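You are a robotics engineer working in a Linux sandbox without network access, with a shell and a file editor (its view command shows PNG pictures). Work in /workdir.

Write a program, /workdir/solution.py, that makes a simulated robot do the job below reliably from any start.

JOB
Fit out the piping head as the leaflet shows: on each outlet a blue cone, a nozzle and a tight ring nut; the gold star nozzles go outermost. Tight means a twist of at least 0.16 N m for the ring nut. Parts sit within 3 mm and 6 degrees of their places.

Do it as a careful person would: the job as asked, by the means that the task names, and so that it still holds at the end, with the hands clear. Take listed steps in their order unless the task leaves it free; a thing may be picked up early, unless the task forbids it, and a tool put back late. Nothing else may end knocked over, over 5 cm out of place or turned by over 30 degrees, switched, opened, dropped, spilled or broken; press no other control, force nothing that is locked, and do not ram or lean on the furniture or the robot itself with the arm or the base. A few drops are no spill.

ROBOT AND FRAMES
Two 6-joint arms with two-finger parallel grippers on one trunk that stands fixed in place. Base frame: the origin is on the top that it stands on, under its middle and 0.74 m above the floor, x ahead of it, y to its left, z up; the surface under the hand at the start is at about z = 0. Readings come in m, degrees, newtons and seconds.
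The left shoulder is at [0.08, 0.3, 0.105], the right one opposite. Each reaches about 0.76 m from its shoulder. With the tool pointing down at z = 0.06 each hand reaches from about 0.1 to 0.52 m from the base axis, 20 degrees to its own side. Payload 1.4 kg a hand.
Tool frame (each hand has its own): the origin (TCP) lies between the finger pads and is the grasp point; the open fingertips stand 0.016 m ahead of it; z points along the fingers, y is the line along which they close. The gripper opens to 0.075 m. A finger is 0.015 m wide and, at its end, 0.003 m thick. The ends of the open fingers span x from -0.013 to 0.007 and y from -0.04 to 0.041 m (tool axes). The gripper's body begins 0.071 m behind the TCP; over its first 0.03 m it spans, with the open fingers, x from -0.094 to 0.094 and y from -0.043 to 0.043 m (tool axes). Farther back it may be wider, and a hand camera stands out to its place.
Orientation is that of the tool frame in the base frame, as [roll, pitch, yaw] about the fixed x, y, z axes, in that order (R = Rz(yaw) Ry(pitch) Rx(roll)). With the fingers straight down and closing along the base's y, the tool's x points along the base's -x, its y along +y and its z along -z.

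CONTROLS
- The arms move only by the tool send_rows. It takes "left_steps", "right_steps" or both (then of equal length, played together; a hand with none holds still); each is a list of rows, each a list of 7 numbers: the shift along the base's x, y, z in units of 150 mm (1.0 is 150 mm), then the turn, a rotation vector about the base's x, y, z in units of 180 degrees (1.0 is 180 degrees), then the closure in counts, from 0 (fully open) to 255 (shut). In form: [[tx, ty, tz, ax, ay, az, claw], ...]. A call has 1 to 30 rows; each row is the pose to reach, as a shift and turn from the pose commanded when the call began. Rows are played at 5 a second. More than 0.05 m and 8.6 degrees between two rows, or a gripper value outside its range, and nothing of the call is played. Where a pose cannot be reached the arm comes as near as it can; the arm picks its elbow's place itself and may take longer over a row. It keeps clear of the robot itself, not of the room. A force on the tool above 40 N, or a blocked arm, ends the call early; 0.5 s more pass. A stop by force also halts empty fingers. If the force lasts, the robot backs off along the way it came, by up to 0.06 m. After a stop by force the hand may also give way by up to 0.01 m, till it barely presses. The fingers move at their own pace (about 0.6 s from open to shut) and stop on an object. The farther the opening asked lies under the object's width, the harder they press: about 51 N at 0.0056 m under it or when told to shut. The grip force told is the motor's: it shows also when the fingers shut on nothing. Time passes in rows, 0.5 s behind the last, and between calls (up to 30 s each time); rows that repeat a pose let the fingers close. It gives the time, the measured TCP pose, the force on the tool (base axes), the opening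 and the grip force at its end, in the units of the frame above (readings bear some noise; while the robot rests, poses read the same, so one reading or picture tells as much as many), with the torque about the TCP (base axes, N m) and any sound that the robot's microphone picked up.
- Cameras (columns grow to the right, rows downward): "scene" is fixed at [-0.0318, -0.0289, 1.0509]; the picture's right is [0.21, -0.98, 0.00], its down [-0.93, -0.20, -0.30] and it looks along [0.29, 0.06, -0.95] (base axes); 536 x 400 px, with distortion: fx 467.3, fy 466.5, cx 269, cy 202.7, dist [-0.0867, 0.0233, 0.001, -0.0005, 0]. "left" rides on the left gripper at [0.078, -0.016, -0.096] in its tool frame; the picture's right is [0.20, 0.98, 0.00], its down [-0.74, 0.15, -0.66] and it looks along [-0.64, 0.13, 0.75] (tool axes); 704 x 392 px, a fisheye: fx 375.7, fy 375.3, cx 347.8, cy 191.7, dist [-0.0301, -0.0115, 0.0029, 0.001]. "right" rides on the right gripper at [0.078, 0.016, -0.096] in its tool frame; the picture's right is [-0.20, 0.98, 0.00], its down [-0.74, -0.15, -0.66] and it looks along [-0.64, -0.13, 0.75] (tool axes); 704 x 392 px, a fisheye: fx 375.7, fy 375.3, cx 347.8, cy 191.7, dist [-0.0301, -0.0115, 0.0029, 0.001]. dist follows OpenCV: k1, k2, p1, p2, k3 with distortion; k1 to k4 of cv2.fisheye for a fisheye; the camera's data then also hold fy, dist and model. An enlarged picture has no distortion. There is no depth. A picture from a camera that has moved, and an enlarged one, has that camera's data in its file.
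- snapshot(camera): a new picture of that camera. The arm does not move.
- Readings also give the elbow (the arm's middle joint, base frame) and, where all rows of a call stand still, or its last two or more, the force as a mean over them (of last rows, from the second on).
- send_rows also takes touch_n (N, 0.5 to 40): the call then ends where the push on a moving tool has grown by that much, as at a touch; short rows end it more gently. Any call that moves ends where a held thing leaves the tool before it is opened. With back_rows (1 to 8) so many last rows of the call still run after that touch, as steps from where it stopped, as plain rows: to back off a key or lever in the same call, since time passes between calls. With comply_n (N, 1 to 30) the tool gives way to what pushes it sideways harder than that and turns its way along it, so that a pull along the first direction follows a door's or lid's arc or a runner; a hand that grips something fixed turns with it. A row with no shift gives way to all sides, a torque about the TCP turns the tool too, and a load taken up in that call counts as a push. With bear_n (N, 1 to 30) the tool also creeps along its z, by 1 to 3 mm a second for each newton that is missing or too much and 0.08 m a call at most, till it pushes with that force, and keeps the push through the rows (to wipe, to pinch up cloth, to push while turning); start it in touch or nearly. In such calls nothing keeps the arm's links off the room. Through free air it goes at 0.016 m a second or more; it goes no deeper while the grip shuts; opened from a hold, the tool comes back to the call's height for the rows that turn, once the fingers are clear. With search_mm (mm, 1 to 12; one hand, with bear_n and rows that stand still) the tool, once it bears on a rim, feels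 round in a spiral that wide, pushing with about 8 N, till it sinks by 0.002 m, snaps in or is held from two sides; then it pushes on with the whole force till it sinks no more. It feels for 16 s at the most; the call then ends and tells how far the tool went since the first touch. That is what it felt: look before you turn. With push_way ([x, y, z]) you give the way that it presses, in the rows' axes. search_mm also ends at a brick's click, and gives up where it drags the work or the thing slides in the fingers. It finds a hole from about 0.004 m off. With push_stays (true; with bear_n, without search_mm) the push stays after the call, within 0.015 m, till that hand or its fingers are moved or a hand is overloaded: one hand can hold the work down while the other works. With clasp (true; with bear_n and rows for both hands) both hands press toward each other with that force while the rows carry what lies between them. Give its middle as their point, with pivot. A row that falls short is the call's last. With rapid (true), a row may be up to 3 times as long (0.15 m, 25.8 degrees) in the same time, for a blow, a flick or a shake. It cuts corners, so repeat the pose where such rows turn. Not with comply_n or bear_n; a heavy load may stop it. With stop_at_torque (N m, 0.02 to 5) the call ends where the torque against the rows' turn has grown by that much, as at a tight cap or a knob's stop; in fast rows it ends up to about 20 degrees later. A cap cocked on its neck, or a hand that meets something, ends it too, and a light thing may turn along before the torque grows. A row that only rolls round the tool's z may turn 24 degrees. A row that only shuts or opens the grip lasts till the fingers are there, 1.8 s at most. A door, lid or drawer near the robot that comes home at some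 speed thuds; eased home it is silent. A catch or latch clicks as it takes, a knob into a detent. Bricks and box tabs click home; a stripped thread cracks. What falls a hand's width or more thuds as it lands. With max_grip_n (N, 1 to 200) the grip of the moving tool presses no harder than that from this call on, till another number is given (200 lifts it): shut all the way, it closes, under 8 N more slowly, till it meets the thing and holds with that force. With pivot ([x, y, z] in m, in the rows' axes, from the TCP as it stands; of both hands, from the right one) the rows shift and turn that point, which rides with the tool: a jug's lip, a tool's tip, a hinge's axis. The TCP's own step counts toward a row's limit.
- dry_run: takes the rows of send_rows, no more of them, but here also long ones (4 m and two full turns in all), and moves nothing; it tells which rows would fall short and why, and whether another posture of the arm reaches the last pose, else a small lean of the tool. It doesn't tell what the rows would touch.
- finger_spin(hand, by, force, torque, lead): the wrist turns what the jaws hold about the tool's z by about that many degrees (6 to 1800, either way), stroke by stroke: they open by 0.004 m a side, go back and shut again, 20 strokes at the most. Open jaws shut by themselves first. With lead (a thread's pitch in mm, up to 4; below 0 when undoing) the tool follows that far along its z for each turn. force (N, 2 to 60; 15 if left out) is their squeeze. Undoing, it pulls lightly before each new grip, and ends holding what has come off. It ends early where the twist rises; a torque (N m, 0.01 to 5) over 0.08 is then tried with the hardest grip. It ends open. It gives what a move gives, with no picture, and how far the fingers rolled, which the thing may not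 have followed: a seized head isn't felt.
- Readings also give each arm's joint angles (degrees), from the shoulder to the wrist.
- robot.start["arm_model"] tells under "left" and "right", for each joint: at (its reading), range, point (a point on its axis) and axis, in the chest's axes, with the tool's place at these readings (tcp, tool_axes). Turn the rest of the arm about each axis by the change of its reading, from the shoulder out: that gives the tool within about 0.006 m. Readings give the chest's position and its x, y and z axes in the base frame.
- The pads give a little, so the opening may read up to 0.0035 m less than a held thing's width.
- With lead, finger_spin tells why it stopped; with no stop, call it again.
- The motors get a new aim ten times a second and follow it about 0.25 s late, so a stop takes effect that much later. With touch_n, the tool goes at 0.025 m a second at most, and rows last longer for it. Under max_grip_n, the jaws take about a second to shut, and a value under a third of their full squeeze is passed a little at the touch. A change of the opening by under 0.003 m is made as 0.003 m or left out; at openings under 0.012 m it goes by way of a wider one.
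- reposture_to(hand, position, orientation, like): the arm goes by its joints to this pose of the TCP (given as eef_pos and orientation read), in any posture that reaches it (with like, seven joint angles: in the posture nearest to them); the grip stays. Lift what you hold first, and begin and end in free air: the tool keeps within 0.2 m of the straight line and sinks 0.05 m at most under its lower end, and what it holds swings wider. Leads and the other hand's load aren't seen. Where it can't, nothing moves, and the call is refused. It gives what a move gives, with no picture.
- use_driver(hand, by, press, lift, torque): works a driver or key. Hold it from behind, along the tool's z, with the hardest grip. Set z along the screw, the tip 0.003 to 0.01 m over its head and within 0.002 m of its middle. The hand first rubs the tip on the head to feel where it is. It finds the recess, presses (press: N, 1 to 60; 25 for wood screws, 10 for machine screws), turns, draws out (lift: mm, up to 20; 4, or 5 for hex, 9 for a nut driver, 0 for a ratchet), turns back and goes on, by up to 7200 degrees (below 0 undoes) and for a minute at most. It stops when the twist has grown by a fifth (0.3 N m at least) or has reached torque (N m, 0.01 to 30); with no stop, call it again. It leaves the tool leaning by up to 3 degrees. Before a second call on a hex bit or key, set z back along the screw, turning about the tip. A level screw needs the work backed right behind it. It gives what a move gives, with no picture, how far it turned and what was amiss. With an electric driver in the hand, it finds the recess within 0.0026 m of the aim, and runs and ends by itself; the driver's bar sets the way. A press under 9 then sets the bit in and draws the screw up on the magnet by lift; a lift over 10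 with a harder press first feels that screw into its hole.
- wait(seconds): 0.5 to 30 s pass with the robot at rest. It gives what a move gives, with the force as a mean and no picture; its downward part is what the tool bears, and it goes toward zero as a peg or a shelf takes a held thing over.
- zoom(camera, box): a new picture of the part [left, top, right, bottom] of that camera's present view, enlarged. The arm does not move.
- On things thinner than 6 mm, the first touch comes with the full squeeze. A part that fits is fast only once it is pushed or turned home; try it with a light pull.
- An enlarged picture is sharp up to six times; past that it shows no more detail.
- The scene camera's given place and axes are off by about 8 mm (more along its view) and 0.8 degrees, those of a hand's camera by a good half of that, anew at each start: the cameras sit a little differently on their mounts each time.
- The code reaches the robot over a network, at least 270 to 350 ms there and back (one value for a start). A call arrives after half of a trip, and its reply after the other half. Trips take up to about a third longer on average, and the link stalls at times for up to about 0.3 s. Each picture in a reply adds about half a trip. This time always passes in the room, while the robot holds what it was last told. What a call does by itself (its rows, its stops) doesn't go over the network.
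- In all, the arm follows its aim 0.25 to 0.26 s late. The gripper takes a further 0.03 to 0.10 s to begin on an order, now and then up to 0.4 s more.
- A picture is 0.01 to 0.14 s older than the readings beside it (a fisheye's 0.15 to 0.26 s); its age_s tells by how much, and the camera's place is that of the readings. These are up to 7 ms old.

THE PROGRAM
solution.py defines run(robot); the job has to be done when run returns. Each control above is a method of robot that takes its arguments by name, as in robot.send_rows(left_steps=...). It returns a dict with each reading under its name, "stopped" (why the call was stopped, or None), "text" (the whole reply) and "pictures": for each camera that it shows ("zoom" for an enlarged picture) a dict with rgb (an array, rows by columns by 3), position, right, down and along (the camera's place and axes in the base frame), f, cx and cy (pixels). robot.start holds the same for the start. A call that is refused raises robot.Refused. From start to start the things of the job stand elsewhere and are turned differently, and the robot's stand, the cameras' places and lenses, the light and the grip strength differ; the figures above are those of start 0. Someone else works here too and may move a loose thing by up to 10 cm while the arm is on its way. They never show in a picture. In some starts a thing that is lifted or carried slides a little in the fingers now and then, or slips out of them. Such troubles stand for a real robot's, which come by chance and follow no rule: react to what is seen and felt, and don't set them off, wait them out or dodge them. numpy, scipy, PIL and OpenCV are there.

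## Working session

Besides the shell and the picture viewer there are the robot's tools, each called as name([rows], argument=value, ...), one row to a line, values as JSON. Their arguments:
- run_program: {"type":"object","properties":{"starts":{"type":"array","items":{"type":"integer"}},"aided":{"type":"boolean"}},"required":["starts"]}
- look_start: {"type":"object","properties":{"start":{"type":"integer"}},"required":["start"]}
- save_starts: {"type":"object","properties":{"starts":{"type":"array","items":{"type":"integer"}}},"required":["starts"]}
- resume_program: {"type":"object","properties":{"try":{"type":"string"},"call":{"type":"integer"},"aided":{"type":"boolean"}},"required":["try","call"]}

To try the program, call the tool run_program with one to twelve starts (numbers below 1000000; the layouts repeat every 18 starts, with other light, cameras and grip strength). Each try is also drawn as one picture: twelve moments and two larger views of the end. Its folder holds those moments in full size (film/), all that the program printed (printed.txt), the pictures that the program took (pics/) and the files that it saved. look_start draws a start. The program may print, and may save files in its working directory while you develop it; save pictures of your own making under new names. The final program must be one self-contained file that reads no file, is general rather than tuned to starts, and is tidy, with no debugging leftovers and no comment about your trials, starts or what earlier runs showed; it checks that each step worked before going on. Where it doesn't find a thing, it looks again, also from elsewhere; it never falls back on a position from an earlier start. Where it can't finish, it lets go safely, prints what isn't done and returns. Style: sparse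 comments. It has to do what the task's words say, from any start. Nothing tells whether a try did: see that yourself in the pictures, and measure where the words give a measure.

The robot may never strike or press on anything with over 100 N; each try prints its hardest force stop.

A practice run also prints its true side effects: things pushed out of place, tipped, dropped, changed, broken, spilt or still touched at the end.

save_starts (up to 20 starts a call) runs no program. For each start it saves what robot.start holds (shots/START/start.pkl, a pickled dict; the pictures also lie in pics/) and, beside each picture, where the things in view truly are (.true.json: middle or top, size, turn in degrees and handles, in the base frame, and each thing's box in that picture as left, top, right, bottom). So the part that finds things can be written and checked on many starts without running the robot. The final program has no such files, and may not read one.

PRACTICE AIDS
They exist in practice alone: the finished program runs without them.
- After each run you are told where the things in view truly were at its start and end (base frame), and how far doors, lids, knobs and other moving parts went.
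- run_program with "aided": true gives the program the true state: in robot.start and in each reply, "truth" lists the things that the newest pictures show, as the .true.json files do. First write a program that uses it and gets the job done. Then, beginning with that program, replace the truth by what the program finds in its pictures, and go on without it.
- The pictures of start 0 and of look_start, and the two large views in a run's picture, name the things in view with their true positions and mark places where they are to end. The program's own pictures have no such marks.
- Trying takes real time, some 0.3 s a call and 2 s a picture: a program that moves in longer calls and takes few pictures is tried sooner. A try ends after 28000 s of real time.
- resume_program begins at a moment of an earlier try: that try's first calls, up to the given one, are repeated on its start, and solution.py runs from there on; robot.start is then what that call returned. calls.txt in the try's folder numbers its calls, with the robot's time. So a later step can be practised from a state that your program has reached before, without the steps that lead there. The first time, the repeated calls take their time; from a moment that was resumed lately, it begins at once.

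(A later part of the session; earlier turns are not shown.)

```bash
cd /workdir && cat src/d_world.py src/f_plan.py
```

```text
# ---------------------------------------------------------------- what is where

# Each thing's bulk as cylinders: radius, bottom and top in mm.
BULK = {"cone": ((9, 0, 10), (15, 10, 13), (11.5, 13, 29)), "nut": ((22, 0, 18),),
        "plain": ((15, 0, 2), (12.5, 2, 18), (10, 18, 32), (8, 32, 45)),
        "star": ((15, 0, 2), (12.5, 2, 18), (10.5, 18, 32), (8.5, 32, 45)),
        "outlet": ((17, -13, 0),), "holder": ((13.5, 0, 11),)}
BOARD_SIZE = np.array([0.30, 0.78])
STOCK = {"cone": 4, "star": 2, "plain": 2, "nut": 4, "holder": 4}
NOZZLES = ("star", "plain", "plain", "star")


def outside(excess):
    """The distance to a box, from how far a point lies beyond each pair of its faces."""
    return norm(np.maximum(excess, 0), axis=-1) + np.minimum(excess.max(-1), 0)


def from_segment(points, a, b):
    t = np.clip(((points - a) * (b - a)).sum(-1) / ((b - a) ** 2).sum(-1), 0, 1)
    return norm(points - a - t[..., None] * (b - a), axis=-1)


def from_part(points, kind, place):
    height = (points - place.foot) @ place.axis
    out = norm(points - place.foot - height[..., None] * place.axis, axis=-1)
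    return np.min([outside(np.stack([out - r * MM, np.maximum(low * MM - height, height - high * MM)], axis=-1))
                   for r, low, high in BULK[kind]], axis=0)


class Sighting:
    """A fit, kept in the camera's frame so that it can be placed anew as the arm's model improves."""

    def __init__(self, fit):
        self.arm, self.q = fit.view.source
        self.kind, self.local, self.quality, self.pixels = fit.kind, fit.local, fit.quality, fit.pixels
        self.middle = fit.local.at(SHAPES[fit.kind].middle)
        distance, doubt = norm(self.middle), 1 / fit.share ** 2
        sideways = 0.6 * MM + doubt * 0.3 * distance / fit.view.focal[0]
        depth = 0.6 * MM + doubt * distance * (0.002 + 8 / fit.pixels ** 2)
        sight = unit(self.middle)
        self.whiten = np.array([*across(sight), sight]) / np.array([[sideways], [sideways], [depth]])
        self.tilt = (0.4 + doubt * 900 / fit.pixels ** 2) * DEG

    @property
    def place(self):
        return self.local.moved(self.arm.camera(self.q))


class Thing:
    def __init__(self, kind, place, sightings=()):
        self.kind, self.place, self.sightings = kind, place, list(sightings)

    @property
    def middle(self):
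        return self.place.at(SHAPES[self.kind].middle)

    @property
    def evidence(self):
        return sum(s.quality - 0.35 for s in self.sightings)


class Outlet(Thing):
    def __init__(self, nozzle):
        super().__init__("outlet", None)
        self.wanted, self.filled = ("cone", nozzle, "nut"), 0
        self.nut, self.turned, self.visits = None, 0.0, 0
        self.restarted = self.tight = False

    @property
    def next(self):
        return (*self.wanted, None)[self.filled]

    def stack(self):
        """The parts on the outlet, each at its seat."""
        return [(kind, self.place.raised(SEAT[kind])) for kind in self.wanted[:self.filled]]


class World:
    """The things on the bench. Each sighting of them also serves to find the errors of the arms."""

    def __init__(self, arms):
        self.arms = arms
        self.things, self.outlets, self.records = [], [], []
        self.tips, self.misses = {}, []
        self.board = self.head = None

    def loose(self, kind):
        """The things of a kind that are not fitted, the surest first."""
        return sorted((t for t in self.things if t.kind == kind), key=lambda t: -t.evidence)

    def footing(self, thing):
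        """The height of the ground on which a thing stands upright; NaN if that is in doubt."""
        if thing.kind == "outlet" or thing.place.axis[2] < 0.97:
            return np.nan
        if self.board is None:
            return np.nan if thing.kind == "cone" else BOARD_TOP
        beyond = outside(np.abs(carry(inverse(self.board), thing.place.foot)[:2]) - BOARD_SIZE / 2)
        ground = BOARD_TOP * (beyond < 0)
        return ground if abs(beyond) > 8 * MM and abs(thing.place.foot[2] - ground) < 7 * MM else np.nan

    def calibrate(self):
        records = self.records + [t for t in self.things + self.outlets if t.sightings]
        seen = [s for t in records for s in t.sightings]
        if not seen:
            return
        owner = np.repeat(np.arange(len(records)), [len(t.sightings) for t in records])
        q, middles, axes, whiten, tilts = (np.array(column) for column in zip(
            *[(s.q, s.middle, s.local.axis, s.whiten, s.tilt) for s in seen]))
        by_arm = [np.array([s.arm is arm for s in seen]) for arm in self.arms]
        heights = np.array([self.footing(t) + SHAPES[t.kind].middle for t in records])
        standing, heights = np.isfinite(heights), np.nan_to_num(heights)
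        trust = [np.ones(len(seen)), np.ones(len(seen)), standing * 1.0]

        def total(values):
            sums = np.zeros((len(records),) + values.shape[1:])
            np.add.at(sums, owner, values)
            return sums

        def misfit(x):
            biases = x.reshape(2, -1) * Arm.SPREAD
            T = np.zeros((len(seen), 4, 4))
            for arm, bias, its in zip(self.arms, biases, by_arm):
                T[its] = arm.camera(q[its], bias)
            R = T[:, :3, :3]
            points = np.einsum("nij,nj->ni", R, middles) + T[:, :3, 3]
            directions = np.einsum("nij,nj->ni", R, axes)
            W = whiten @ R.transpose(0, 2, 1)
            weight = trust[0][:, None, None] * W.transpose(0, 2, 1) @ W
            level = trust[2] / (0.7 * MM) ** 2
            centres = np.linalg.solve(total(weight) + level[:, None, None] * np.outer(UP, UP),
                                      total(weight @ points[..., None]) + np.outer(level * heights, UP)[..., None])
            centres = centres[..., 0]
            mean_axes = unit(total(directions * (trust[1] / tilts ** 2)[:, None]))
            expected = np.where(standing[:, None], UP, mean_axes)
            groups = [np.einsum("nij,nj->ni", W, points - centres[owner]),
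                      (directions - expected[owner]) / tilts[:, None],
                      (standing * (centres[:, 2] - heights))[:, None] / (0.7 * MM)]
            tips = [(unit(carry(inverse(arm.camera_mount(bias)), FINGERTIPS)) - self.tips[arm]).ravel() / 0.001
                    for arm, bias in zip(self.arms, biases) if arm in self.tips]
            flat = np.concatenate([x, *tips, *((g * np.sqrt(w)[:, None]).ravel() for g, w in zip(groups, trust))])
            return flat, groups, centres, expected

        x = np.concatenate([arm.bias / Arm.SPREAD for arm in self.arms])
        for width in (8, 4, 2.5, 2.5):
            for _ in range(3):
                trust = [1 / (1 + (g ** 2).sum(1) / width ** 2) for g in misfit(x)[1]]
                trust[2] *= standing
            r = misfit(x)[0]
            J = np.array([(misfit(x + 1e-3 * e)[0] - r) / 1e-3 for e in np.eye(len(x))]).T
            x = x - np.linalg.solve(J.T @ J, J.T @ r)
        for arm, bias in zip(self.arms, x.reshape(2, -1) * Arm.SPREAD):
            arm.bias = bias
        for thing, centre, axis in zip(records, *misfit(x)[2:]):
            thing.place = Place(centre - SHAPES[thing.kind].middle * axis, axis)
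        if self.outlets:
            feet = np.array([o.place.foot for o in self.outlets])
            along = unit(feet[-1] - feet[0])
            side = unit(cross(sum(o.place.axis * sum(s.tilt ** -2 for s in o.sightings) for o in self.outlets), along))
            self.head = pose(np.array([along, side, cross(along, side)]).T, feet.mean(0))

    def assign(self, sighting, things, within):
        """The thing that a sighting shows, if any. Its depth counts less than its direction."""
        to_camera = inverse(sighting.arm.camera(sighting.q))
        sight = unit(sighting.middle)

        def gap(thing):
            offset = carry(to_camera, thing.middle) - sighting.middle
            return norm(offset - 0.6 * (offset @ sight) * sight)

        return min((t for t in things if t.kind == sighting.kind and gap(t) < within), key=gap, default=None)

    def group(self, sightings, within):
        things = []
        for s in sorted(sightings, key=lambda s: -s.pixels * s.quality):
            thing = self.assign(s, [t for t in things if all(o.q is not s.q for o in t.sightings)], within)
            if thing:
                thing.sightings.append(s)
            else:
                things.append(Thing(s.kind, s.place, [s]))
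        return things

    def take_in(self, fits):
        """Adds the parts that were not known to be there."""
        for fit in fits:
            known = self.things + [Thing(*part) for o in self.outlets for part in o.stack()]
            missed = sum(kind == fit.kind and norm(place - fit.middle) < 12 * MM for kind, place in self.misses)
            steep = unit(fit.middle - fit.view.eye)[2] < -0.55
            free = (min(fit.middle[2], self.from_stands(fit.middle)) > 3 * MM
                    and (fit.kind == "nut" or self.from_things(fit.middle[None]) > 0))
            if missed < 3 and steep and free and not self.assign(Sighting(fit), known, 14 * MM):
                dbg("  new", fit.kind, fit.middle / MM, fit.place.axis, fit.quality)  #dbg
                self.things.append(Thing(fit.kind, fit.place, [Sighting(fit)]))

    def adopt(self, part):
        """Tells whether a part sits on an outlet that is due for it, and notes it there if so."""
        reach = 5 * MM + THREAD_LENGTH * (part.kind == "nut")
        for outlet in self.outlets:
            side, height = Place(outlet.place.foot, self.head[:3, 2]).split(part.place.foot)
            if norm(side) < 20 * MM: dbg("  seated", side / MM, (height - SEAT[part.kind]) / MM, angle(part.place.axis, self.head[:3, 2]) / DEG)  #dbg
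            seated = norm(side) < 6 * MM and -6 * MM < height - SEAT[part.kind] < reach
            if outlet.next == part.kind and seated and angle(part.place.axis, self.head[:3, 2]) < 5 * DEG:
                self.remove(part)
                outlet.filled += 1
                return True
        return False

    def forget(self, thing):
        """Gives up what is known of a thing, so that it is sought anew."""
        self.remove(thing)
        self.misses.append((thing.kind, thing.middle))

    def remove(self, thing):
        self.displace(thing, thing.place)
        self.things.remove(thing)

    def displace(self, thing, place):
        """Notes that a thing is no longer where it was seen."""
        if thing.sightings:
            self.records.append(Thing(thing.kind, thing.place, thing.sightings))
        thing.place, thing.sightings = place, []

    def observe(self, thing, fit):
        """Takes in a close look; gives the thing's place as seen from the hand's present posture."""
        if norm(fit.middle - thing.middle) > 9 * MM or angle(fit.place.axis, thing.place.axis) > 9 * DEG:
            dbg("  moved", thing.kind, (fit.middle - thing.middle) / MM)  #dbg
            self.displace(thing, fit.place)
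        sighting = Sighting(fit)
        thing.sightings.append(sighting)
        self.calibrate()
        return sighting.place

    def find_head(self, found):
        """Picks the four evenly spaced outlets from among those seen; tells whether there are such."""
        best, chosen = 0, []
        for a, b in itertools.combinations(sorted(found, key=lambda t: -t.middle[1]), 2):
            if abs(norm(a.middle - b.middle) - 3 * OUTLET_GAP) < 15 * MM:
                spots = np.linspace(a.middle, b.middle, 4)
                row = [min(found, key=lambda t: norm(t.middle - spot)) for spot in spots]
                evidence = sum(t.evidence for t in row)
                if max(norm(t.middle - spot) for t, spot in zip(row, spots)) < 12 * MM and evidence > best:
                    best, chosen = evidence, row
        if chosen and not self.outlets:
            self.outlets = [Outlet(nozzle) for nozzle in NOZZLES]
        for outlet, seen in zip(self.outlets, chosen):
            self.displace(outlet, seen.place)
            outlet.sightings = seen.sightings
        return bool(chosen)

    def find_board(self, views):
        """Lays the board's rectangle over the ground that has the colour of wood."""
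        cell = 4 * MM
        grid = np.stack([*np.meshgrid(np.arange(0, 0.6, cell), np.arange(-0.64, 0.64, cell), indexing="ij")], axis=-1)
        points = np.c_[grid.reshape(-1, 2), np.full(grid[..., 0].size, BOARD_TOP / 2)]
        votes, counts = np.zeros(len(points)), np.zeros(len(points))
        for arm in self.arms:
            cells, warmth = [], []
            for view in (v for v in views if v.source[0] is arm):
                now = arm.view(q=view.source[1])
                seen = np.flatnonzero(now.shows(points) & (unit(points - now.eye)[:, 2] < -0.5))
                u, v = np.round(now.project(points[seen])).astype(int).T
                rgb = view.rgb[v, u] + 1.0
                cells.append(seen[rgb[:, 0] > 90])
                warmth.append(np.clip(255 * (1 - rgb[:, 2] / rgb[:, 0]), 0, 255)[rgb[:, 0] > 90].astype(np.uint8))
            cells, warmth = np.concatenate(cells), np.concatenate(warmth)
            limit = cv2.threshold(warmth[None], 0, 1, cv2.THRESH_OTSU)[0]
            np.add.at(votes, cells, np.where(warmth > limit, 1, -1))
            np.add.at(counts, cells, 1)
        wood = (votes / (counts + 0.5)).reshape(grid.shape[:2]).astype(np.float32)
        best = -np.inf
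        for yaw in np.arange(-12, 12.1, 0.5) * DEG:
            R = about(2, yaw)
            offsets = (np.mgrid[-60:61, -110:111].transpose(1, 2, 0) * cell) @ R[:2, :2]
            plank = np.clip(0.5 - (np.abs(offsets) - BOARD_SIZE / 2).max(-1) / cell, 0, 1).astype(np.float32)
            score = cv2.filter2D(wood, -1, plank, borderType=cv2.BORDER_CONSTANT)
            if score.max() > best:
                best, self.board = score.max(), pose(R, np.r_[points[score.argmax(), :2], 0])

    def from_things(self, points, ignore=()):
        """The distance from each point to the head or the nearest part."""
        gaps = np.full(points.shape[:-1], 0.1)
        parts = [(t.kind, t.place) for t in self.things + self.outlets if t not in ignore]
        parts += [part for o in self.outlets if o not in ignore for part in o.stack()]
        for kind, place in parts:
            near = (np.abs(points[..., 0] - place.foot[0]) < 0.1) & (np.abs(points[..., 1] - place.foot[1]) < 0.1)
            gaps[near] = np.minimum(gaps[near], from_part(points[near], kind, place))
        if self.head is not None:
            local = carry(inverse(self.head), points) / MM
            for middle, half in ((-30, (152, 32, 17)), (-45, (165, 42, 4))):
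                gaps = np.minimum(gaps, outside(np.abs(local - [0, 0, middle]) - half) * MM)
        return gaps

    def from_furniture(self, points):
        """The distance to the table, the board and the leaflet that leans behind it."""
        if self.board is None:
            return np.minimum(points[..., 2] - 0.09, 0.8 * (0.43 + 0.7 * points[..., 2] - points[..., 0]))
< truncated lines 297-314 >
...d, shoulder, elbow = carry(T, spheres[:, :3]), joints[:, :1], joints[:, 1:2]
        gaps = [from_segment(hand, shoulder, shoulder + share * (elbow - shoulder)) - radius
                for share, radius in ((0.01, 0.045), (0.13, 0.039), (1, 0.029))]
        return (np.min([*gaps, self.from_stands(hand)], axis=0) - spheres[:, 3]).min(1)

    def clearance(self, arm, q, opening, ignore=(), loaded=False):
        """The least gap between the arm and all else, for each of the postures."""
        q = np.atleast_2d(q)
        spheres = arm.spheres(opening)
        if loaded and arm.load:
            kind, place = arm.load.kind, arm.held
            rims = [circle(place.at(z * MM), place.axis, (r - 4) * MM, 4)
                    for r, low, high in BULK[kind] for z in (low + 3, high - 3)]
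            spheres = np.r_[spheres, np.c_[np.vstack(rims), np.full(4 * len(rims), 5 * MM)]]
        joints = arm.chain(q)[1]
        forearm = np.linspace(joints[:, 1], joints[:, 2], 5, axis=1)
        points = np.concatenate([carry(arm.tool(q), spheres[:, :3]), forearm], axis=1)
        radii = np.r_[spheres[:, 3] + 0.03 * norm(spheres[:, :3], axis=1), np.full(5, 0.05)]
        gaps = np.min([self.from_things(points, ignore), self.from_furniture(points), self.from_stands(points)], axis=0)
        return np.minimum((gaps - radii).min(1), self.from_body(arm, q))

    def route(self, arm, goal):
        """Postures that take the arm to the goal, clear of everything."""
        start = arm.q
        ends = self.clearance(arm, [start, goal], arm.opening, loaded=True)
        rng = np.random.default_rng(0)

        def raised(q, by):
            return arm.clipped(q - by * np.array([0, 0.8, 0.2, 0, 0, 0]), 4 * DEG)

        options = [[]] + [[raised(start, by), raised(goal, by)] for by in np.array([6, 12, 20, 30]) * DEG]
        for spread in np.linspace(0.1, 0.45, 120):
            tucked = [np.r_[q[0], 0, 1.45, 1.2, 0, q[5]] + rng.normal(0, spread, 6) for q in (start, goal)]
            options.append([raised(q + rng.uniform(0.1, 1) * (t - q), 0) for q, t in zip((start, goal), tucked)])
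        best = (-np.inf, None)
        for stops in options:
            postures = [start, *stops, goal]
            path = np.array([q for a, b in zip(postures, postures[1:]) for q in arm.line(a, b, 0.25)])
            places = arm.tool(np.array([start, *path]))[:, :3, 3]
            needed = np.min([np.full(len(path), 22 * MM), *(end - 2 * MM + 0.2 * norm(places[1:] - places[i], axis=1)
                                                            for end, i in zip(ends, (0, -1)))], axis=0)
            spare = ((self.clearance(arm, path, arm.opening, loaded=True) - needed) / np.maximum(needed, 0.01)).min()
            if spare > best[0]:
                best = (spare, postures[1:])
            if spare >= 0:
                break
        dbg("  route", len(best[1]), best[0], ends / MM)  #dbg
        if best[0] < -0.7:
            raise NoWay(f"the {arm.side} arm has no free way")
        return best[1]



# ---------------------------------------------------------------- choosing grasps

LEANS = np.arange(-180, 180, 6) * DEG
# At this lean the wrist is over the nut, and the backs of the fingers pass the next nozzle.
NUT_LEAN = 12 * DEG
JAWS = {"cone": 44 * MM, "plain": 42 * MM, "star": 42 * MM, "nut": 58 * MM}
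# Over the outlet's top: where a part's foot comes to rest, where it begins to go on, and where it is clear.
STOPS = {"cone": (-10, 3, 15), "plain": (3, 22, 32), "star": (3, 22, 32), "nut": (-3, 8, 56)}
LIFT = 42 * MM
# The tilts at which a part can be let go on the board, each with the tilt at which it comes to rest.
RELEASES = {"cone": {0: 0, 14: 0, 55: 55, 66: 55, 110: 110}, "plain": {0: 0, 11: 0, 22: 0, 101: 101},
            "star": {0: 0, 11: 0, 22: 0, 100: 100}, "nut": {0: 0, 25: 0, 90: 90, 180: 180}}
REGRASP_COST = 5.0
STROKE_SLACK = 6 * DEG


def grip(kind, lean):
    """A part's place in the tool frame, when the hand leans toward its camera by this much from the part's axis."""
    corner = 5 * abs(np.cos(lean)) + 6 * abs(np.sin(lean))
    height = {"cone": 15 + corner if abs(lean) < 57 * DEG else 11.5,
              "nut": 9 + 1.4 * np.cos(lean) * (corner - 5)}.get(kind, 18)
    return Place([0, 0, TIP - 5 * MM], [-np.sin(lean), 0, -np.cos(lean)]).raised(-height * MM)


def lifted(T, height, way=UP):
    """The tool drawn back by this much, as nearly along the given way as the jaws allow."""
    closing = T[..., :3, 1]
    return shifted(T, height * unit(way - (closing @ way)[..., None] * closing))


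class Planner:
    """Picks the hand and the grasp, and where to set a part down if one grasp will not do."""

    def __init__(self, world, scout):
        self.world, self.scout = world, scout
        self.failed = []

    def costs(self, arm, kind, frames, grips, ignore, lift=LIFT, way=UP):
        """The tool's pose and its awkwardness, for each frame of the part and each grip."""
        T = frames[..., None, :, :] @ np.array([inverse(held.frame([0, 1.0, 0])) for held in grips])
        costs = np.full(T.shape[:-2], np.inf)
        open_ = T[..., 2, 2] < -0.5
        poses = T[open_]
        q = arm.joints_for(np.array([lifted(poses, height, way) for height in (0, 10 * MM, 25 * MM, lift)]))
        slack = arm.slack(q).min(0)
        reached = slack > 2 * DEG
        open_[open_] = reached
        if reached.any():
            gaps = np.array([self.world.clearance(arm, each, JAWS[kind], ignore) for each in q[:, reached]])
            cost = (2 * (1 + poses[reached, 2, 2]) + 8 * poses[reached, 2, 1] ** 2 + 0.1 * q[0, reached, 5] ** 2
                    + 4 * np.exp(-slack[reached] / (4 * DEG)) + [2, 2, 1, 1] @ np.exp(-gaps / (4 * MM)))
            costs[open_] = np.where(gaps.min(0) > -2 * MM, cost, np.inf)
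        for other, where in self.failed:
            if other is arm:
                costs += 3 * ((norm(T[..., :3, 3] - where[:3, 3], axis=-1) < 0.025)
                              & ((T[..., :3, :3] * where[:3, :3]).sum((-1, -2)) > 2.7))
        return T, costs

    def round_about(self, arm, kind, place, grips, *more):
        """The same for a part at one place, from all sides."""
        frames = place.frame(cross(UP, place.axis) + [0, 1e-6, 0]) @ pose(about(2, np.arange(0, 360, 10) * DEG), 0 * UP)
        return self.costs(arm, kind, frames, grips, *more)

    def picks(self, arm, part):
        lowest = part.middle[2] - SHAPES[part.kind].rest_height(angle(part.place.axis, UP))
        sunk = max(0, BOARD_TOP * (lowest > BOARD_TOP / 2) - lowest)
        place = Place(part.place.foot + sunk * UP, part.place.axis)
        T, costs = self.round_about(arm, part.kind, place, [grip(part.kind, lean) for lean in LEANS], [part])
        return shifted(T, -sunk * UP), costs

    def mounts(self, arm, outlet, kind, grips):
        rest, _, clear = np.array(STOPS[kind]) * MM
        place = Place(outlet.place.at(rest), self.world.head[:3, 2])
        ignore = [outlet, *(part for part in self.world.loose(kind) if norm(part.place.foot - place.foot) < 15 * MM)]
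        T, costs = self.round_about(arm, kind, place, grips, ignore, clear - rest, place.axis)
        if kind == "nut":
            q = arm.joints_for(shifted(T, -THREAD_LENGTH * place.axis))
            free = arm.slack(q) > STROKE_SLACK
            if free.any():
                free[free] = self.world.clearance(arm, q[free], JAWS[kind], ignore) > MM
            runs = [np.cumprod([np.roll(free, sense * i, 0) for i in range(len(T))], axis=0) for sense in (1, -1)]
            stroke = (np.sum(runs, axis=(0, 1)) - 2) * 2 * np.pi / len(T)
            costs += np.where(stroke > 0, 0.25 * FULL_TURN / np.maximum(stroke, 1e-6), np.inf)
        return T, costs

    def mount_costs(self, outlet, kind):
        """What it costs each arm to put a part on, at each lean."""
        usable = np.abs(LEANS) < (37 if kind == "nut" else 55) * DEG
        costs = np.full((len(self.world.arms), len(LEANS)), np.inf)
        for row, arm in zip(costs, self.world.arms):
            row[usable] = self.mounts(arm, outlet, kind, [grip(kind, lean) for lean in LEANS[usable]])[1].min(0)
        return costs + (np.abs(LEANS / NUT_LEAN - 1) if kind == "nut" else 2.7 * LEANS ** 2)

    def outlook(self, arm, T, outlet):
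        """How much of the topmost thing on an outlet would show from this pose, up to what is enough."""
        q = arm.joints_for(T)
        if arm.slack(q) < -2 * DEG or self.world.clearance(arm, q, arm.opening, loaded=True)[0] < -2 * MM:
            return 0
        kind, place = [("outlet", outlet.place), *outlet.stack()][-1]
        covers = [(SHAPES[arm.load.kind], arm.held.moved(T))] if arm.load else []
        return min(arm.view(q=q).outline(SHAPES[kind], place, covers, 2 * MM)[3], 0.75)

    def approach(self, arm, outlet, kind, held):
        """The pose in which the hand has a part on an outlet, and the one from which it looks at the outlet first."""
        rest, _, clear = np.array(STOPS[kind]) * MM
        poses, costs = (table[:, 0] for table in self.mounts(arm, outlet, kind, [held]))
        axis = self.world.head[:3, 2]
        for T in poses[np.argsort(costs)[:np.isfinite(costs).sum()]]:
            over = shifted(T, (clear - rest) * axis)
            asides = [shifted(over, by * MM * unit(cross(T[:3, 1], axis))) for by in (16, 8, 26, 0, 36, -16)]
            beside = max(asides, key=lambda aside: self.outlook(arm, aside, outlet))
            if self.reaches(arm, beside, over, T):
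                return T, beside
        raise Setback(f"the {arm.side} hand cannot get a {kind} onto an outlet with this grip")

    def resting_frames(self, kind, ignore):
        """Frames in which to let a part go, by tilt, free spot of the board, heading and side."""
        x, y = np.mgrid[-0.11:0.111:0.02, -0.34:0.341:0.02].reshape(2, -1)
        points = carry(self.world.board, np.c_[x, y, np.full(x.size, BOARD_TOP)])
        room = self.world.from_things(points + 8 * MM * UP, ignore)
        spots = []
        for i in np.argsort(-room):
            if room[i] > min(35 * MM, 0.8 * room.max()) and all(norm(points[i] - spot) > 0.09 for spot in spots):
                spots.append(points[i])
        shape, tilts = SHAPES[kind], np.radians(list(RELEASES[kind]))
        heights = np.array([shape.rest_height(tilt) for tilt in tilts])
        R = (about(2, np.arange(0, 360, 30)[:, None] * DEG) @ about(1, tilts[:, None, None, None])
             @ about(2, np.array([0, np.pi])))
        middles = (np.array(spots) + heights[:, None, None] * UP)[:, :, None, None]
        return pose(R, middles - shape.middle * R[..., 2])

    def next_pair(self, outlets):
        """The part and the outlet to do next, from the matching that needs the least regrasping."""
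        pairs = []
        for kind in sorted({outlet.next for outlet in outlets}):
            targets = [outlet for outlet in outlets if outlet.next == kind]
            parts = self.world.loose(kind)[:len(targets)]
            if parts:
                picks = np.array([[self.picks(arm, part)[1].min(0) for arm in self.world.arms] for part in parts])
                mounts = np.array([self.mount_costs(outlet, kind) for outlet in targets])
                direct = (picks[:, None] + mounts).min((2, 3))
                apart = np.array([[norm(part.middle - outlet.middle) for outlet in targets] for part in parts])
                detour = np.minimum(picks.min((1, 2))[:, None] + mounts.min((1, 2)), 100) + 2 * REGRASP_COST
                on_head = np.array([[part.middle[2] > HEAD_RISE + 5 * MM] for part in parts])
                costs = np.minimum(direct, detour) + 2 * apart - 20 * on_head
                pairs += [(costs[i, j], parts[i], targets[j]) for i, j in zip(*linear_sum_assignment(costs))]
        return min(pairs, key=lambda pair: pair[0])[1:]

    def detours(self, part, mount):
        """For each arm and lean, the cost of going on by setting the part down, and the tool's pose for that."""
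        frames = self.resting_frames(part.kind, [part])
        grips = [grip(part.kind, lean) for lean in LEANS]
        tables = [self.costs(arm, part.kind, frames, grips, [part]) for arm in self.world.arms]
        costs = np.stack([table for _, table in tables], axis=-2)
        tilts, rests = np.array(list(RELEASES[part.kind].items())).T
        ahead = mount
        for _ in range(4):
            lying = (costs + ahead).min((3, 4, 5))
            lying[tilts % 180 == 0] = lying[tilts % 180 == 0].min(2, keepdims=True)
            after = lying[np.searchsorted(tilts, rests)] + ((tilts - rests)[:, None, None] / 14) ** 2
            total = (costs + after[..., None, None, None] + REGRASP_COST).reshape(-1, *mount.shape)
            ahead = np.minimum(mount, total.min(0))
        poses = tables[0][0].reshape(-1, len(LEANS), 4, 4)
        return total.min(0), poses[total.argmin(0), np.arange(len(LEANS))]

    def grasp(self, part, outlet):
        """The arm, its pose and grip, and the pose in which to set the part down if it cannot go on at once."""
        arms = self.world.arms
        poses, picks = (np.array(each) for each in zip(*(self.picks(arm, part) for arm in arms)))
        mount = self.mount_costs(outlet, part.kind)
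        detour, releases = np.full_like(mount, np.inf), None
        for _ in range(40):
            if releases is None and not (picks + mount[:, None]).min() < picks.min() + mount.min() + REGRASP_COST:
                detour, releases = self.detours(part, mount)
            total = picks + np.minimum(mount, detour)[:, None]
            side, spin, lean = np.unravel_index(total.argmin(), total.shape)
            if np.isinf(total.min()):
                break
            arm, T = arms[side], poses[side, spin, lean]
            dbg("plan", arm.side, "lean", LEANS[lean] / DEG, "pick", picks[side, spin, lean], "mount", mount[side, lean], "detour", detour[side, lean], arm.joints_for(T) / DEG)  #dbg
            if self.reaches(arm, lifted(T, LIFT), T):
                release = releases[side, lean] if detour[side, lean] < mount[side, lean] else None
                return arm, T, grip(part.kind, LEANS[lean]), release
            picks[side] += 1.5 * ((poses[side, ..., :3, :3] * T[:3, :3]).sum((-1, -2)) > 2.9)
            picks[side, spin, lean] = np.inf
        self.world.forget(part)
        raise Setback(f"no way to grasp a {part.kind} was found")

    def reaches(self, arm, *poses):
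        """Whether the arm can get to the first pose and go on through the others."""
        first, *others = arm.joints_for(np.array(poses))
        if arm.slack(np.array([first, *others])).min() < -6 * DEG:
            return False
        self.scout.make_room(arm)
        try:
            path = arm.path(self.world.route(arm, arm.clipped(first)) + others)
        except NoWay:
            return False
        return len(arm.playable(path)) == len(path)
```

```bash
cd /workdir && cat src/g_job.py
```

```text
# ---------------------------------------------------------------- the job

CARRY_GRIP, TURN_GRIP, TWIST_GRIP = 15, 18, 35
# The wrist's friction reads as up to about 0.2 N m, so this much leaves well over 0.16 N m on the nut.
TIGHT_READING = 0.5


def sound(fit, quality=0.4):
    return fit is not None and fit.quality > quality and fit.share > 0.45


class Fitter:
    def __init__(self, robot):
        self.arms = [Arm(robot, side) for side in ("left", "right")]
        self.world = World(self.arms)
        self.scout = Scout(self.world)
        self.planner = Planner(self.world, self.scout)
        self.surveys, self.lost = 0, dict.fromkeys(SEAT, 0)

    def locate(self, arm, part):
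        """A close look at a loose part; forgets the part if it is not there."""
        view = arm.close_up(part.middle, 42 * MM)
        fit = track(view, part.kind, part.place, 14 * MM, lean=10 * DEG)
        if not sound(fit, 0.5):
            fits = [fit, search(view, part.kind, part.middle, [UP, *fallen_axes(part.kind)], 14 * MM)]
            fit = best_of(filter(sound, fits))
        show(view, [fit], "locate")  #dbg
        if fit is None or not looks_right(fit, expected=True):
            self.world.forget(part)
            raise Setback(f"a {part.kind} is not where it was seen")
        dbg("  see", part.kind, fit.quality, fit.share, fit.middle / MM, (fit.middle - part.middle) / MM, fit.place.axis / DEG)  #dbg
        return self.world.observe(part, fit)

    def check_grip(self, arm, view=None):
        """Measures how the part lies in the fingers; gives its place."""
        kind = arm.load.kind
        guess = arm.held.moved(arm.tool())
        middle = guess.at(SHAPES[kind].middle)
        view = view or arm.close_up(middle, 36 * MM)
        fit = track(view, kind, guess, lean=10 * DEG)
        if not sound(fit, 0.5):
            axes = [turn(arm.tool()[:3, 1] * lean) @ guess.axis for lean in np.arange(-48, 49, 12) * DEG]
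            fit = best_of(f for f in (fit, search(view, kind, middle, axes)) if sound(f, 0.3))
        show(view, [fit], "grip")  #dbg
        if fit is None:
            raise Setback(f"the {kind} is not to be seen in the {arm.side} hand")
        was = arm.held  #dbg
        arm.held = fit.place.moved(view.fingers.to_tool)
        dbg("  grip", fit.quality, fit.share, "change", (arm.held.foot - was.foot) / MM, angle(was.axis, arm.held.axis) / DEG, "w", arm.opening / MM)  #dbg
        return fit.place

    def locate_outlet(self, view, outlet, stack, covers):
        """The fits of an outlet and of the topmost part on it, or None if it is not seen with just these parts."""
        kind, guess = stack[-1] if stack else ("outlet", outlet.place)
        axis = self.world.head[:3, 2]
        top = base = track(view, kind, guess, 12 * MM, 0.04, covers, 3 * DEG)
        if not sound(top) or (stack and not looks_right(top, expected=True)) or angle(top.place.axis, axis) > 6 * DEG:
            show(view, [top], "nooutlet", covers)  #dbg
            return None
        if stack:
            base = outlet_under(top)
            covers = [*covers, *((SHAPES[k], base.place.raised(SEAT[k])) for k, _ in stack)]
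            seen = track(view, "outlet", Place(base.place.foot, axis), 3 * MM, 0, covers, 0.2 * DEG)
            if seen: dbg("  under", seen.quality, seen.share, (seen.middle - base.middle) / MM)  #dbg
            if seen and seen.quality > 0.4 and norm(seen.middle - base.middle) < 2.5 * MM:
                base = seen
        show(view, [top, base], "outlet", covers)  #dbg
        dbg("  outlet", kind, top.quality, top.share, base.place.foot / MM, (base.middle - outlet.middle) / MM, top.place.axis / DEG)  #dbg
        return (base, top) if norm(base.middle - outlet.middle) < 12 * MM else None

    def hover(self, arm, T):
        goal = arm.joints_for(T)
        if arm.slack(goal) < -6 * DEG:
            raise Setback(f"the {arm.side} arm cannot reach there")
        self.scout.go(arm, arm.clipped(goal))
        arm.settle()

    def withdraw(self, arm, height, way=UP):
        T = arm.tool()
        while height > 5 * MM and arm.slack(arm.joints_for(lifted(T, height, way))) < -DEG:
            height -= 5 * MM
        arm.glide(lifted(T, height, way), within=3 * MM, tries=1)

    def pick(self, arm, part, T, held):
        def room(pose=T):
            return min(self.world.clearance(arm, arm.joints_for(pose), JAWS[part.kind], [part])[0], 0)

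        planned, planned_room = held.moved(T), room()
        self.hover(arm, lifted(T, LIFT))
        arm.open(JAWS[part.kind])
        self.world.take_in(fit for fit in detect(arm.snapshot(), STOCK) if plausible(fit) and fit.quality > 0.5)
        for height, within in ((18 * MM, 2 * MM), (0, 1.2 * MM)):
            place = self.locate(arm, part)
            if self.world.adopt(part):
                raise Setback(f"a {part.kind} sits on an outlet already")
            if norm(place.foot - planned.foot) > 15 * MM or angle(place.axis, planned.axis) > 12 * DEG:
                raise Setback(f"a {part.kind} lies otherwise than it seemed")
            if room() < planned_room - 4 * MM:
                raise Setback(f"something has come in the way of a {part.kind}")
            T = aligned(T, held, place)
            arm.glide(lifted(T, height), within=within, tries=4)
        arm.shut(CARRY_GRIP)
        if arm.empty:
            self.planner.failed.append((arm, T))
            raise Setback(f"the {arm.side} hand missed the {part.kind}")
        self.world.remove(part)
        arm.load, arm.held = part, place.moved(inverse(arm.tool()))
        self.withdraw(arm, LIFT)
        self.check_grip(arm)

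    def release(self, arm, way=UP):
        """Lets the part go, backs off and looks where it has come to rest."""
        part = arm.load
        part.place = arm.held.moved(arm.tool())
        self.world.things.append(part)
        arm.open(JAWS[part.kind])
        self.withdraw(arm, LIFT, way)
        self.locate(arm, part)

    def set_down(self, arm, T, held):
        """Lets the part go on the board, where it would be with this pose and grip."""
        place = held.moved(T)
        self.hover(arm, lifted(aligned(T, arm.held, place), LIFT))
        with contextlib.suppress(Setback):
            self.check_grip(arm)
        arm.glide(lifted(aligned(T, arm.held, place), 4 * MM), within=1.5 * MM, tries=3)
        arm.press(-7 * MM * UP)
        self.release(arm)

    def aim_at(self, arm, outlet):
        """Brings the held part beside and over an outlet and looks; gives the line along which it has to go."""
        kind = arm.load.kind
        for attempt in range(4):
            T, beside = self.planner.approach(arm, outlet, kind, arm.held)
            self.hover(arm, beside)
            view = arm.close_up([outlet.middle, arm.held.moved(arm.tool()).at(SHAPES[kind].middle)], 32 * MM)
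            covers = [(SHAPES[kind], self.check_grip(arm, view))]
            found = self.locate_outlet(view, outlet, outlet.stack(), covers)
            if found:
                top = Sighting(found[1])
                base = self.world.observe(outlet, found[0])
                foot = top.place.at(-SEAT["cone"]) if top.kind == "cone" else base.foot
                return Place(foot, base.axis + self.world.head[:3, 2])
            self.planner.failed.append((arm, T))
            if attempt == 0:
                continue
            for count in reversed(range(outlet.filled)):
                found = self.locate_outlet(view, outlet, outlet.stack()[:count], covers)
                if found and sound(found[1], 0.6):
                    outlet.filled = count
                    self.world.misses.append((outlet.next, outlet.middle))
                    raise Setback(f"a {outlet.next} no longer sits on its outlet")
            self.scout.seek_head()
        raise Setback("an outlet is not to be seen")

    def mount(self, arm, outlet):
        part = arm.load
        rest, mouth, clear = np.array(STOPS[part.kind]) * MM

        def over(height):
            return aligned(arm.tool(), arm.held, line.raised(height))

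        for _ in range(3):
            line = self.aim_at(arm, outlet)
            arm.glide(over(clear), within=2.5 * MM, tries=2)
            arm.glide(over(mouth), within=2 * MM, tries=2)
            self.check_grip(arm)
            arm.servo(over(mouth))
            arm.glide(over(rest + MM), step=7 * MM, within=1.5 * MM, tries=1)
            arm.press(-5 * MM * line.axis)
            side, height = line.split(arm.held.moved(arm.tool()).foot)
            dbg("  pressed", side / MM, (height - rest) / MM)  #dbg
            if height - rest < 2.5 * MM and norm(side) < 4 * MM:
                break
            self.planner.failed.append((arm, arm.tool()))
            self.withdraw(arm, clear - height, line.axis)
        else:
            raise Setback(f"the {part.kind} did not go on")
        if part.kind == "nut":
            arm.load, outlet.nut = None, line.raised(rest)
            outlet.filled += 1
            self.screw(arm, outlet, arm.held)
        else:
            self.release(arm, line.axis)
            if not self.world.adopt(part):
                raise Setback(f"the {part.kind} does not sit right")

    def locate_nut(self, arm, outlet):
        guess, nozzle = outlet.nut, outlet.wanted[1]
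        view = arm.close_up(guess.at(14 * MM), 40 * MM)
        covers = [(SHAPES[nozzle], guess.raised(SEAT[nozzle] - SEAT["nut"]))]
        fit = track(view, "nut", guess, 10 * MM, 0.04, covers, 2 * DEG)
        show(view, [fit], "nut" if sound(fit, 0.3) else "nonut", covers)  #dbg
        if not sound(fit, 0.3) or not looks_right(fit):
            outlet.filled, outlet.turned = 2, 0.0
            self.world.misses.append(("nut", outlet.middle))
            raise Setback("a nut is not to be seen on its outlet")
        dbg("  nut", fit.quality, fit.share, fit.place.foot / MM, (fit.place.foot - guess.foot) / MM, fit.place.axis / DEG)  #dbg
        outlet.nut = Place(fit.place.foot, fit.place.axis + self.world.head[:3, 2])

    def arc(self, arm, outlet, held, place, sense, pitch=0.0):
        """Close postures that turn the hand round the nut as far as there is room. Sense 1 tightens."""
        angles = sense * np.arange(0, 230, 1.5) * DEG
        axis = place.frame([0, 1.0, 0])
        screwing = pose(about(2, -angles), -np.outer(angles * pitch / (2 * np.pi), UP))
        q = arm.joints_for(axis @ screwing @ inverse(axis) @ aligned(arm.tool(), held, place))
        slack = arm.slack(q)
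        gaps = self.world.clearance(arm, np.nan_to_num(q), JAWS["nut"], [outlet])
        free = (slack >= np.clip(slack[0], -2 * DEG, STROKE_SLACK)) & (gaps >= min(gaps[0], 0) - MM)
        return arm.playable(q[1:np.argmin(np.r_[free, False])])

    def regrip(self, arm, outlet, held, sense, force):
        """Lets go of the nut, turns the hand back and takes hold again."""
        stopped = arm.state["stopped"]
        place = Place((held.moved(arm.tool()).foot + outlet.nut.foot) / 2, outlet.nut.axis)
        arm.open(JAWS["nut"])
        if stopped:
            arm.settle(1.0)
        arm.sweep(self.arc(arm, outlet, held, place, -sense)[::-8][::-1])
        self.locate_nut(arm, outlet)
        arm.servo(aligned(arm.tool(), held, outlet.nut), 1.2 * MM, 3)
        arm.shut(force)
        if abs(arm.opening - 42 * MM) > 4 * MM:
            raise Setback("the fingers did not get hold of the nut")

    def stroke(self, arm, outlet, held, sense=1):
        """Turns the gripped nut as far as the wrist goes; tells whether it met a stop."""
        before, place = arm.tool(), held.moved(arm.tool())
        bearing = 2 * MM if outlet.turned < np.pi else 0
        path = self.arc(arm, outlet, held, place.raised(-bearing), sense, THREAD_PITCH)
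        arm.sweep(path[::-5][::-1], stop_at_torque=0.25 if sense > 0 else 1.5)
        twist = -sense * turn_of(arm.tool()[:3, :3] @ before[:3, :3].T) @ place.axis
        outlet.turned += sense * ((twist + 1) % (2 * np.pi) - 1)
        dbg("  stroke", len(path) * 1.5, outlet.turned / DEG, bool(arm.state["stopped"]), arm.state[arm.side + "_torque"])  #dbg
        return bool(arm.state["stopped"])

    def twist(self, arm, outlet, held):
        """Leans on the nut a little more at a time; tells whether it stands the tightening torque."""
        place = held.moved(arm.tool())
        before = arm.q  #dbg
        for q in self.arc(arm, outlet, held, place, 1)[2:18]:
            arm.play([q] * 3, rapid=True)
            torque = np.dot(arm.state[arm.side + "_torque"], place.axis)
            dbg("  twist", torque, (arm.aim - arm.q)[5] / DEG, (arm.q - before)[5] / DEG)  #dbg
            if torque > TIGHT_READING and (arm.aim - arm.q)[5] > 3 * DEG:
                return True
        return False

    def undo(self, arm, outlet, held):
        """Backs a nut that has jammed short of its seat off the thread, so that it can start afresh."""
        outlet.restarted = True
        for _ in range(20):
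            if outlet.turned < -30 * DEG:
                break
            self.regrip(arm, outlet, held, -1, 1.5 * TWIST_GRIP)
            self.stroke(arm, outlet, held, -1)
        outlet.turned = max(outlet.turned, 0.0)

    def screw(self, arm, outlet, first_grip):
        """Runs a nut down its thread and tightens it. The fingers are round it already."""
        held = grip("nut", np.arctan2(-first_grip.axis[0], -first_grip.axis[2])).raised(-MM)
        stopped = arm.claw == 255 and self.stroke(arm, outlet, first_grip)
        stalls, limit = 0, outlet.turned + 1.5 * FULL_TURN
        while not outlet.tight and stalls < 3 and outlet.turned < limit:
            due, before = stopped or outlet.turned > FULL_TURN, outlet.turned
            self.regrip(arm, outlet, held, 1, TWIST_GRIP if due or before > 0.75 * FULL_TURN else TURN_GRIP)
            if not (due and self.twist(arm, outlet, held)):
                stopped = self.stroke(arm, outlet, held)
                stalls = stalls + 1 if outlet.turned - before < 12 * DEG else 0
            elif outlet.turned > 0.8 * FULL_TURN or outlet.restarted:
                outlet.tight = True
            else:
                self.undo(arm, outlet, held)
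                stopped = False
        self.leave_nut(arm, outlet, held)
        if not outlet.tight:
            raise Setback("a nut did not come tight")

    def leave_nut(self, arm, outlet, held):
        """Opens the hand, turns it to where it can rise over the nozzle, and does so."""
        rise, place = STOPS["nut"][2] * MM, outlet.nut

        def room(path):
            q = arm.joints_for(lifted(arm.tool(path), rise, place.axis))
            gaps = self.world.clearance(arm, np.nan_to_num(q), JAWS["nut"], [outlet])
            return np.minimum(np.minimum(arm.slack(q) / DEG, gaps / MM), 3)

        arm.open(JAWS["nut"])
        path = max((np.vstack([arm.q, self.arc(arm, outlet, held, place, sense)[5::6]]) for sense in (1, -1)),
                   key=lambda path: room(path).max())
        arm.sweep(path[1:room(path).argmax() + 1])
        self.withdraw(arm, rise, place.axis)

    def return_to_nut(self, outlet):
        outlet.visits += 1
        costs = self.planner.mount_costs(outlet, "nut")
        side, lean = np.unravel_index(costs.argmin(), costs.shape)
        arm, held = self.arms[side], grip("nut", LEANS[lean])
        arm.open(JAWS["nut"])
        T, beside = self.planner.approach(arm, outlet, "nut", held)
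        self.planner.failed.append((arm, T))
        self.hover(arm, beside)
        outlet.nut = outlet.place.raised(SEAT["nut"] + THREAD_LENGTH / 2)
        self.locate_nut(arm, outlet)
        for height in (STOPS["nut"][2] * MM, 0):
            arm.glide(aligned(T, held, outlet.nut.raised(height)), within=2 * MM, tries=2)
        self.screw(arm, outlet, held)

    def find_parts(self, outlets):
        """Seeks the parts that these outlets need next; tells whether any is at hand."""
        for kind in sorted({outlet.next for outlet in outlets}):
            needed = sum(outlet.next == kind for outlet in outlets)
            if len(self.world.loose(kind)) < needed - self.lost[kind]:
                self.scout.seek(kind, needed - self.lost[kind])
            self.lost[kind] = max(0, needed - len(self.world.loose(kind)))
        return any(self.world.loose(outlet.next) for outlet in outlets)

    def advance(self):
        """Does the next step of the job; tells whether there was any."""
        if not self.world.outlets:
            self.surveys += 1
            if self.surveys > 3:
                return False
            self.scout.survey()
        checkpoint(self)  #dbg
        for outlet in self.world.outlets:
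            if outlet.next is None and not outlet.tight and outlet.visits < 5:
                self.return_to_nut(outlet)
                return True
        for stage in range(3):
            outlets = [outlet for outlet in self.world.outlets if outlet.filled == stage]
            if self.find_parts(outlets):
                part, outlet = self.planner.next_pair(outlets)
                dbg("STEP", part.kind, part.middle / MM, angle(part.place.axis, UP) / DEG, "to", self.world.outlets.index(outlet))  #dbg
                arm, T, held, release = self.planner.grasp(part, outlet)
                self.pick(arm, part, T, held)
                if release is None:
                    self.mount(arm, outlet)
                else:
                    self.set_down(arm, release, held)
                return True
        return False

    def free_hand(self, arm):
        """Backs a hand away from the work, and puts down what it holds."""
        with contextlib.suppress(Setback):
            arm.play([arm.aim] * 3)
        if arm.load and arm.empty:
            self.world.misses.append((arm.load.kind, arm.tool()[:3, 3]))
            arm.load = None
        if arm.claw == 255 and not arm.load:
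            arm.open(arm.opening + 15 * MM)
        if self.world.clearance(arm, arm.q, arm.opening, loaded=True) < 15 * MM:
            at_outlet = any(norm(o.place.split(arm.tool()[:3, 3])[0]) < 25 * MM for o in self.world.outlets)
            self.withdraw(arm, 55 * MM, self.world.head[:3, 2] if at_outlet else UP)
        if arm.load:
            frames = self.planner.resting_frames(arm.load.kind, [])
            poses, costs = self.planner.costs(arm, arm.load.kind, frames, [arm.held], [])
            self.set_down(arm, poses.reshape(-1, 4, 4)[(costs[..., 0] - 5 * frames[..., 2, 2]).argmin()], arm.held)

    def recover(self, trouble):
        report(trouble)
        for arm in self.arms:
            for _ in range(4):
                try:
                    self.free_hand(arm)
                    break
                except Setback as more:
                    report(more)

    def work(self):
        for _ in range(60):
            try:
                if any(arm.load for arm in self.arms) or not self.advance():
                    break
            except Setback as trouble:
                self.recover(trouble)

    def finish(self):
        for arm in self.arms:
            try:
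                self.scout.park(arm)
            except Setback as trouble:
                self.recover(trouble)
        left = [f"outlet {i + 1} lacks: {', '.join(outlet.wanted[outlet.filled:] or ['tightening'])}"
                for i, outlet in enumerate(self.world.outlets) if not outlet.tight]
        if not self.world.outlets:
            left = ["nothing was fitted"]
        print("Not done: " + "; ".join(left) if left else "All four outlets are fitted and their nuts are tight.")


def report(trouble):
    dbg("SETBACK", trouble)  #dbg
    print(f"Setback: {trouble}")


def run(robot):
    fitter = Fitter(robot)
    fitter.work()
    fitter.finish()
```

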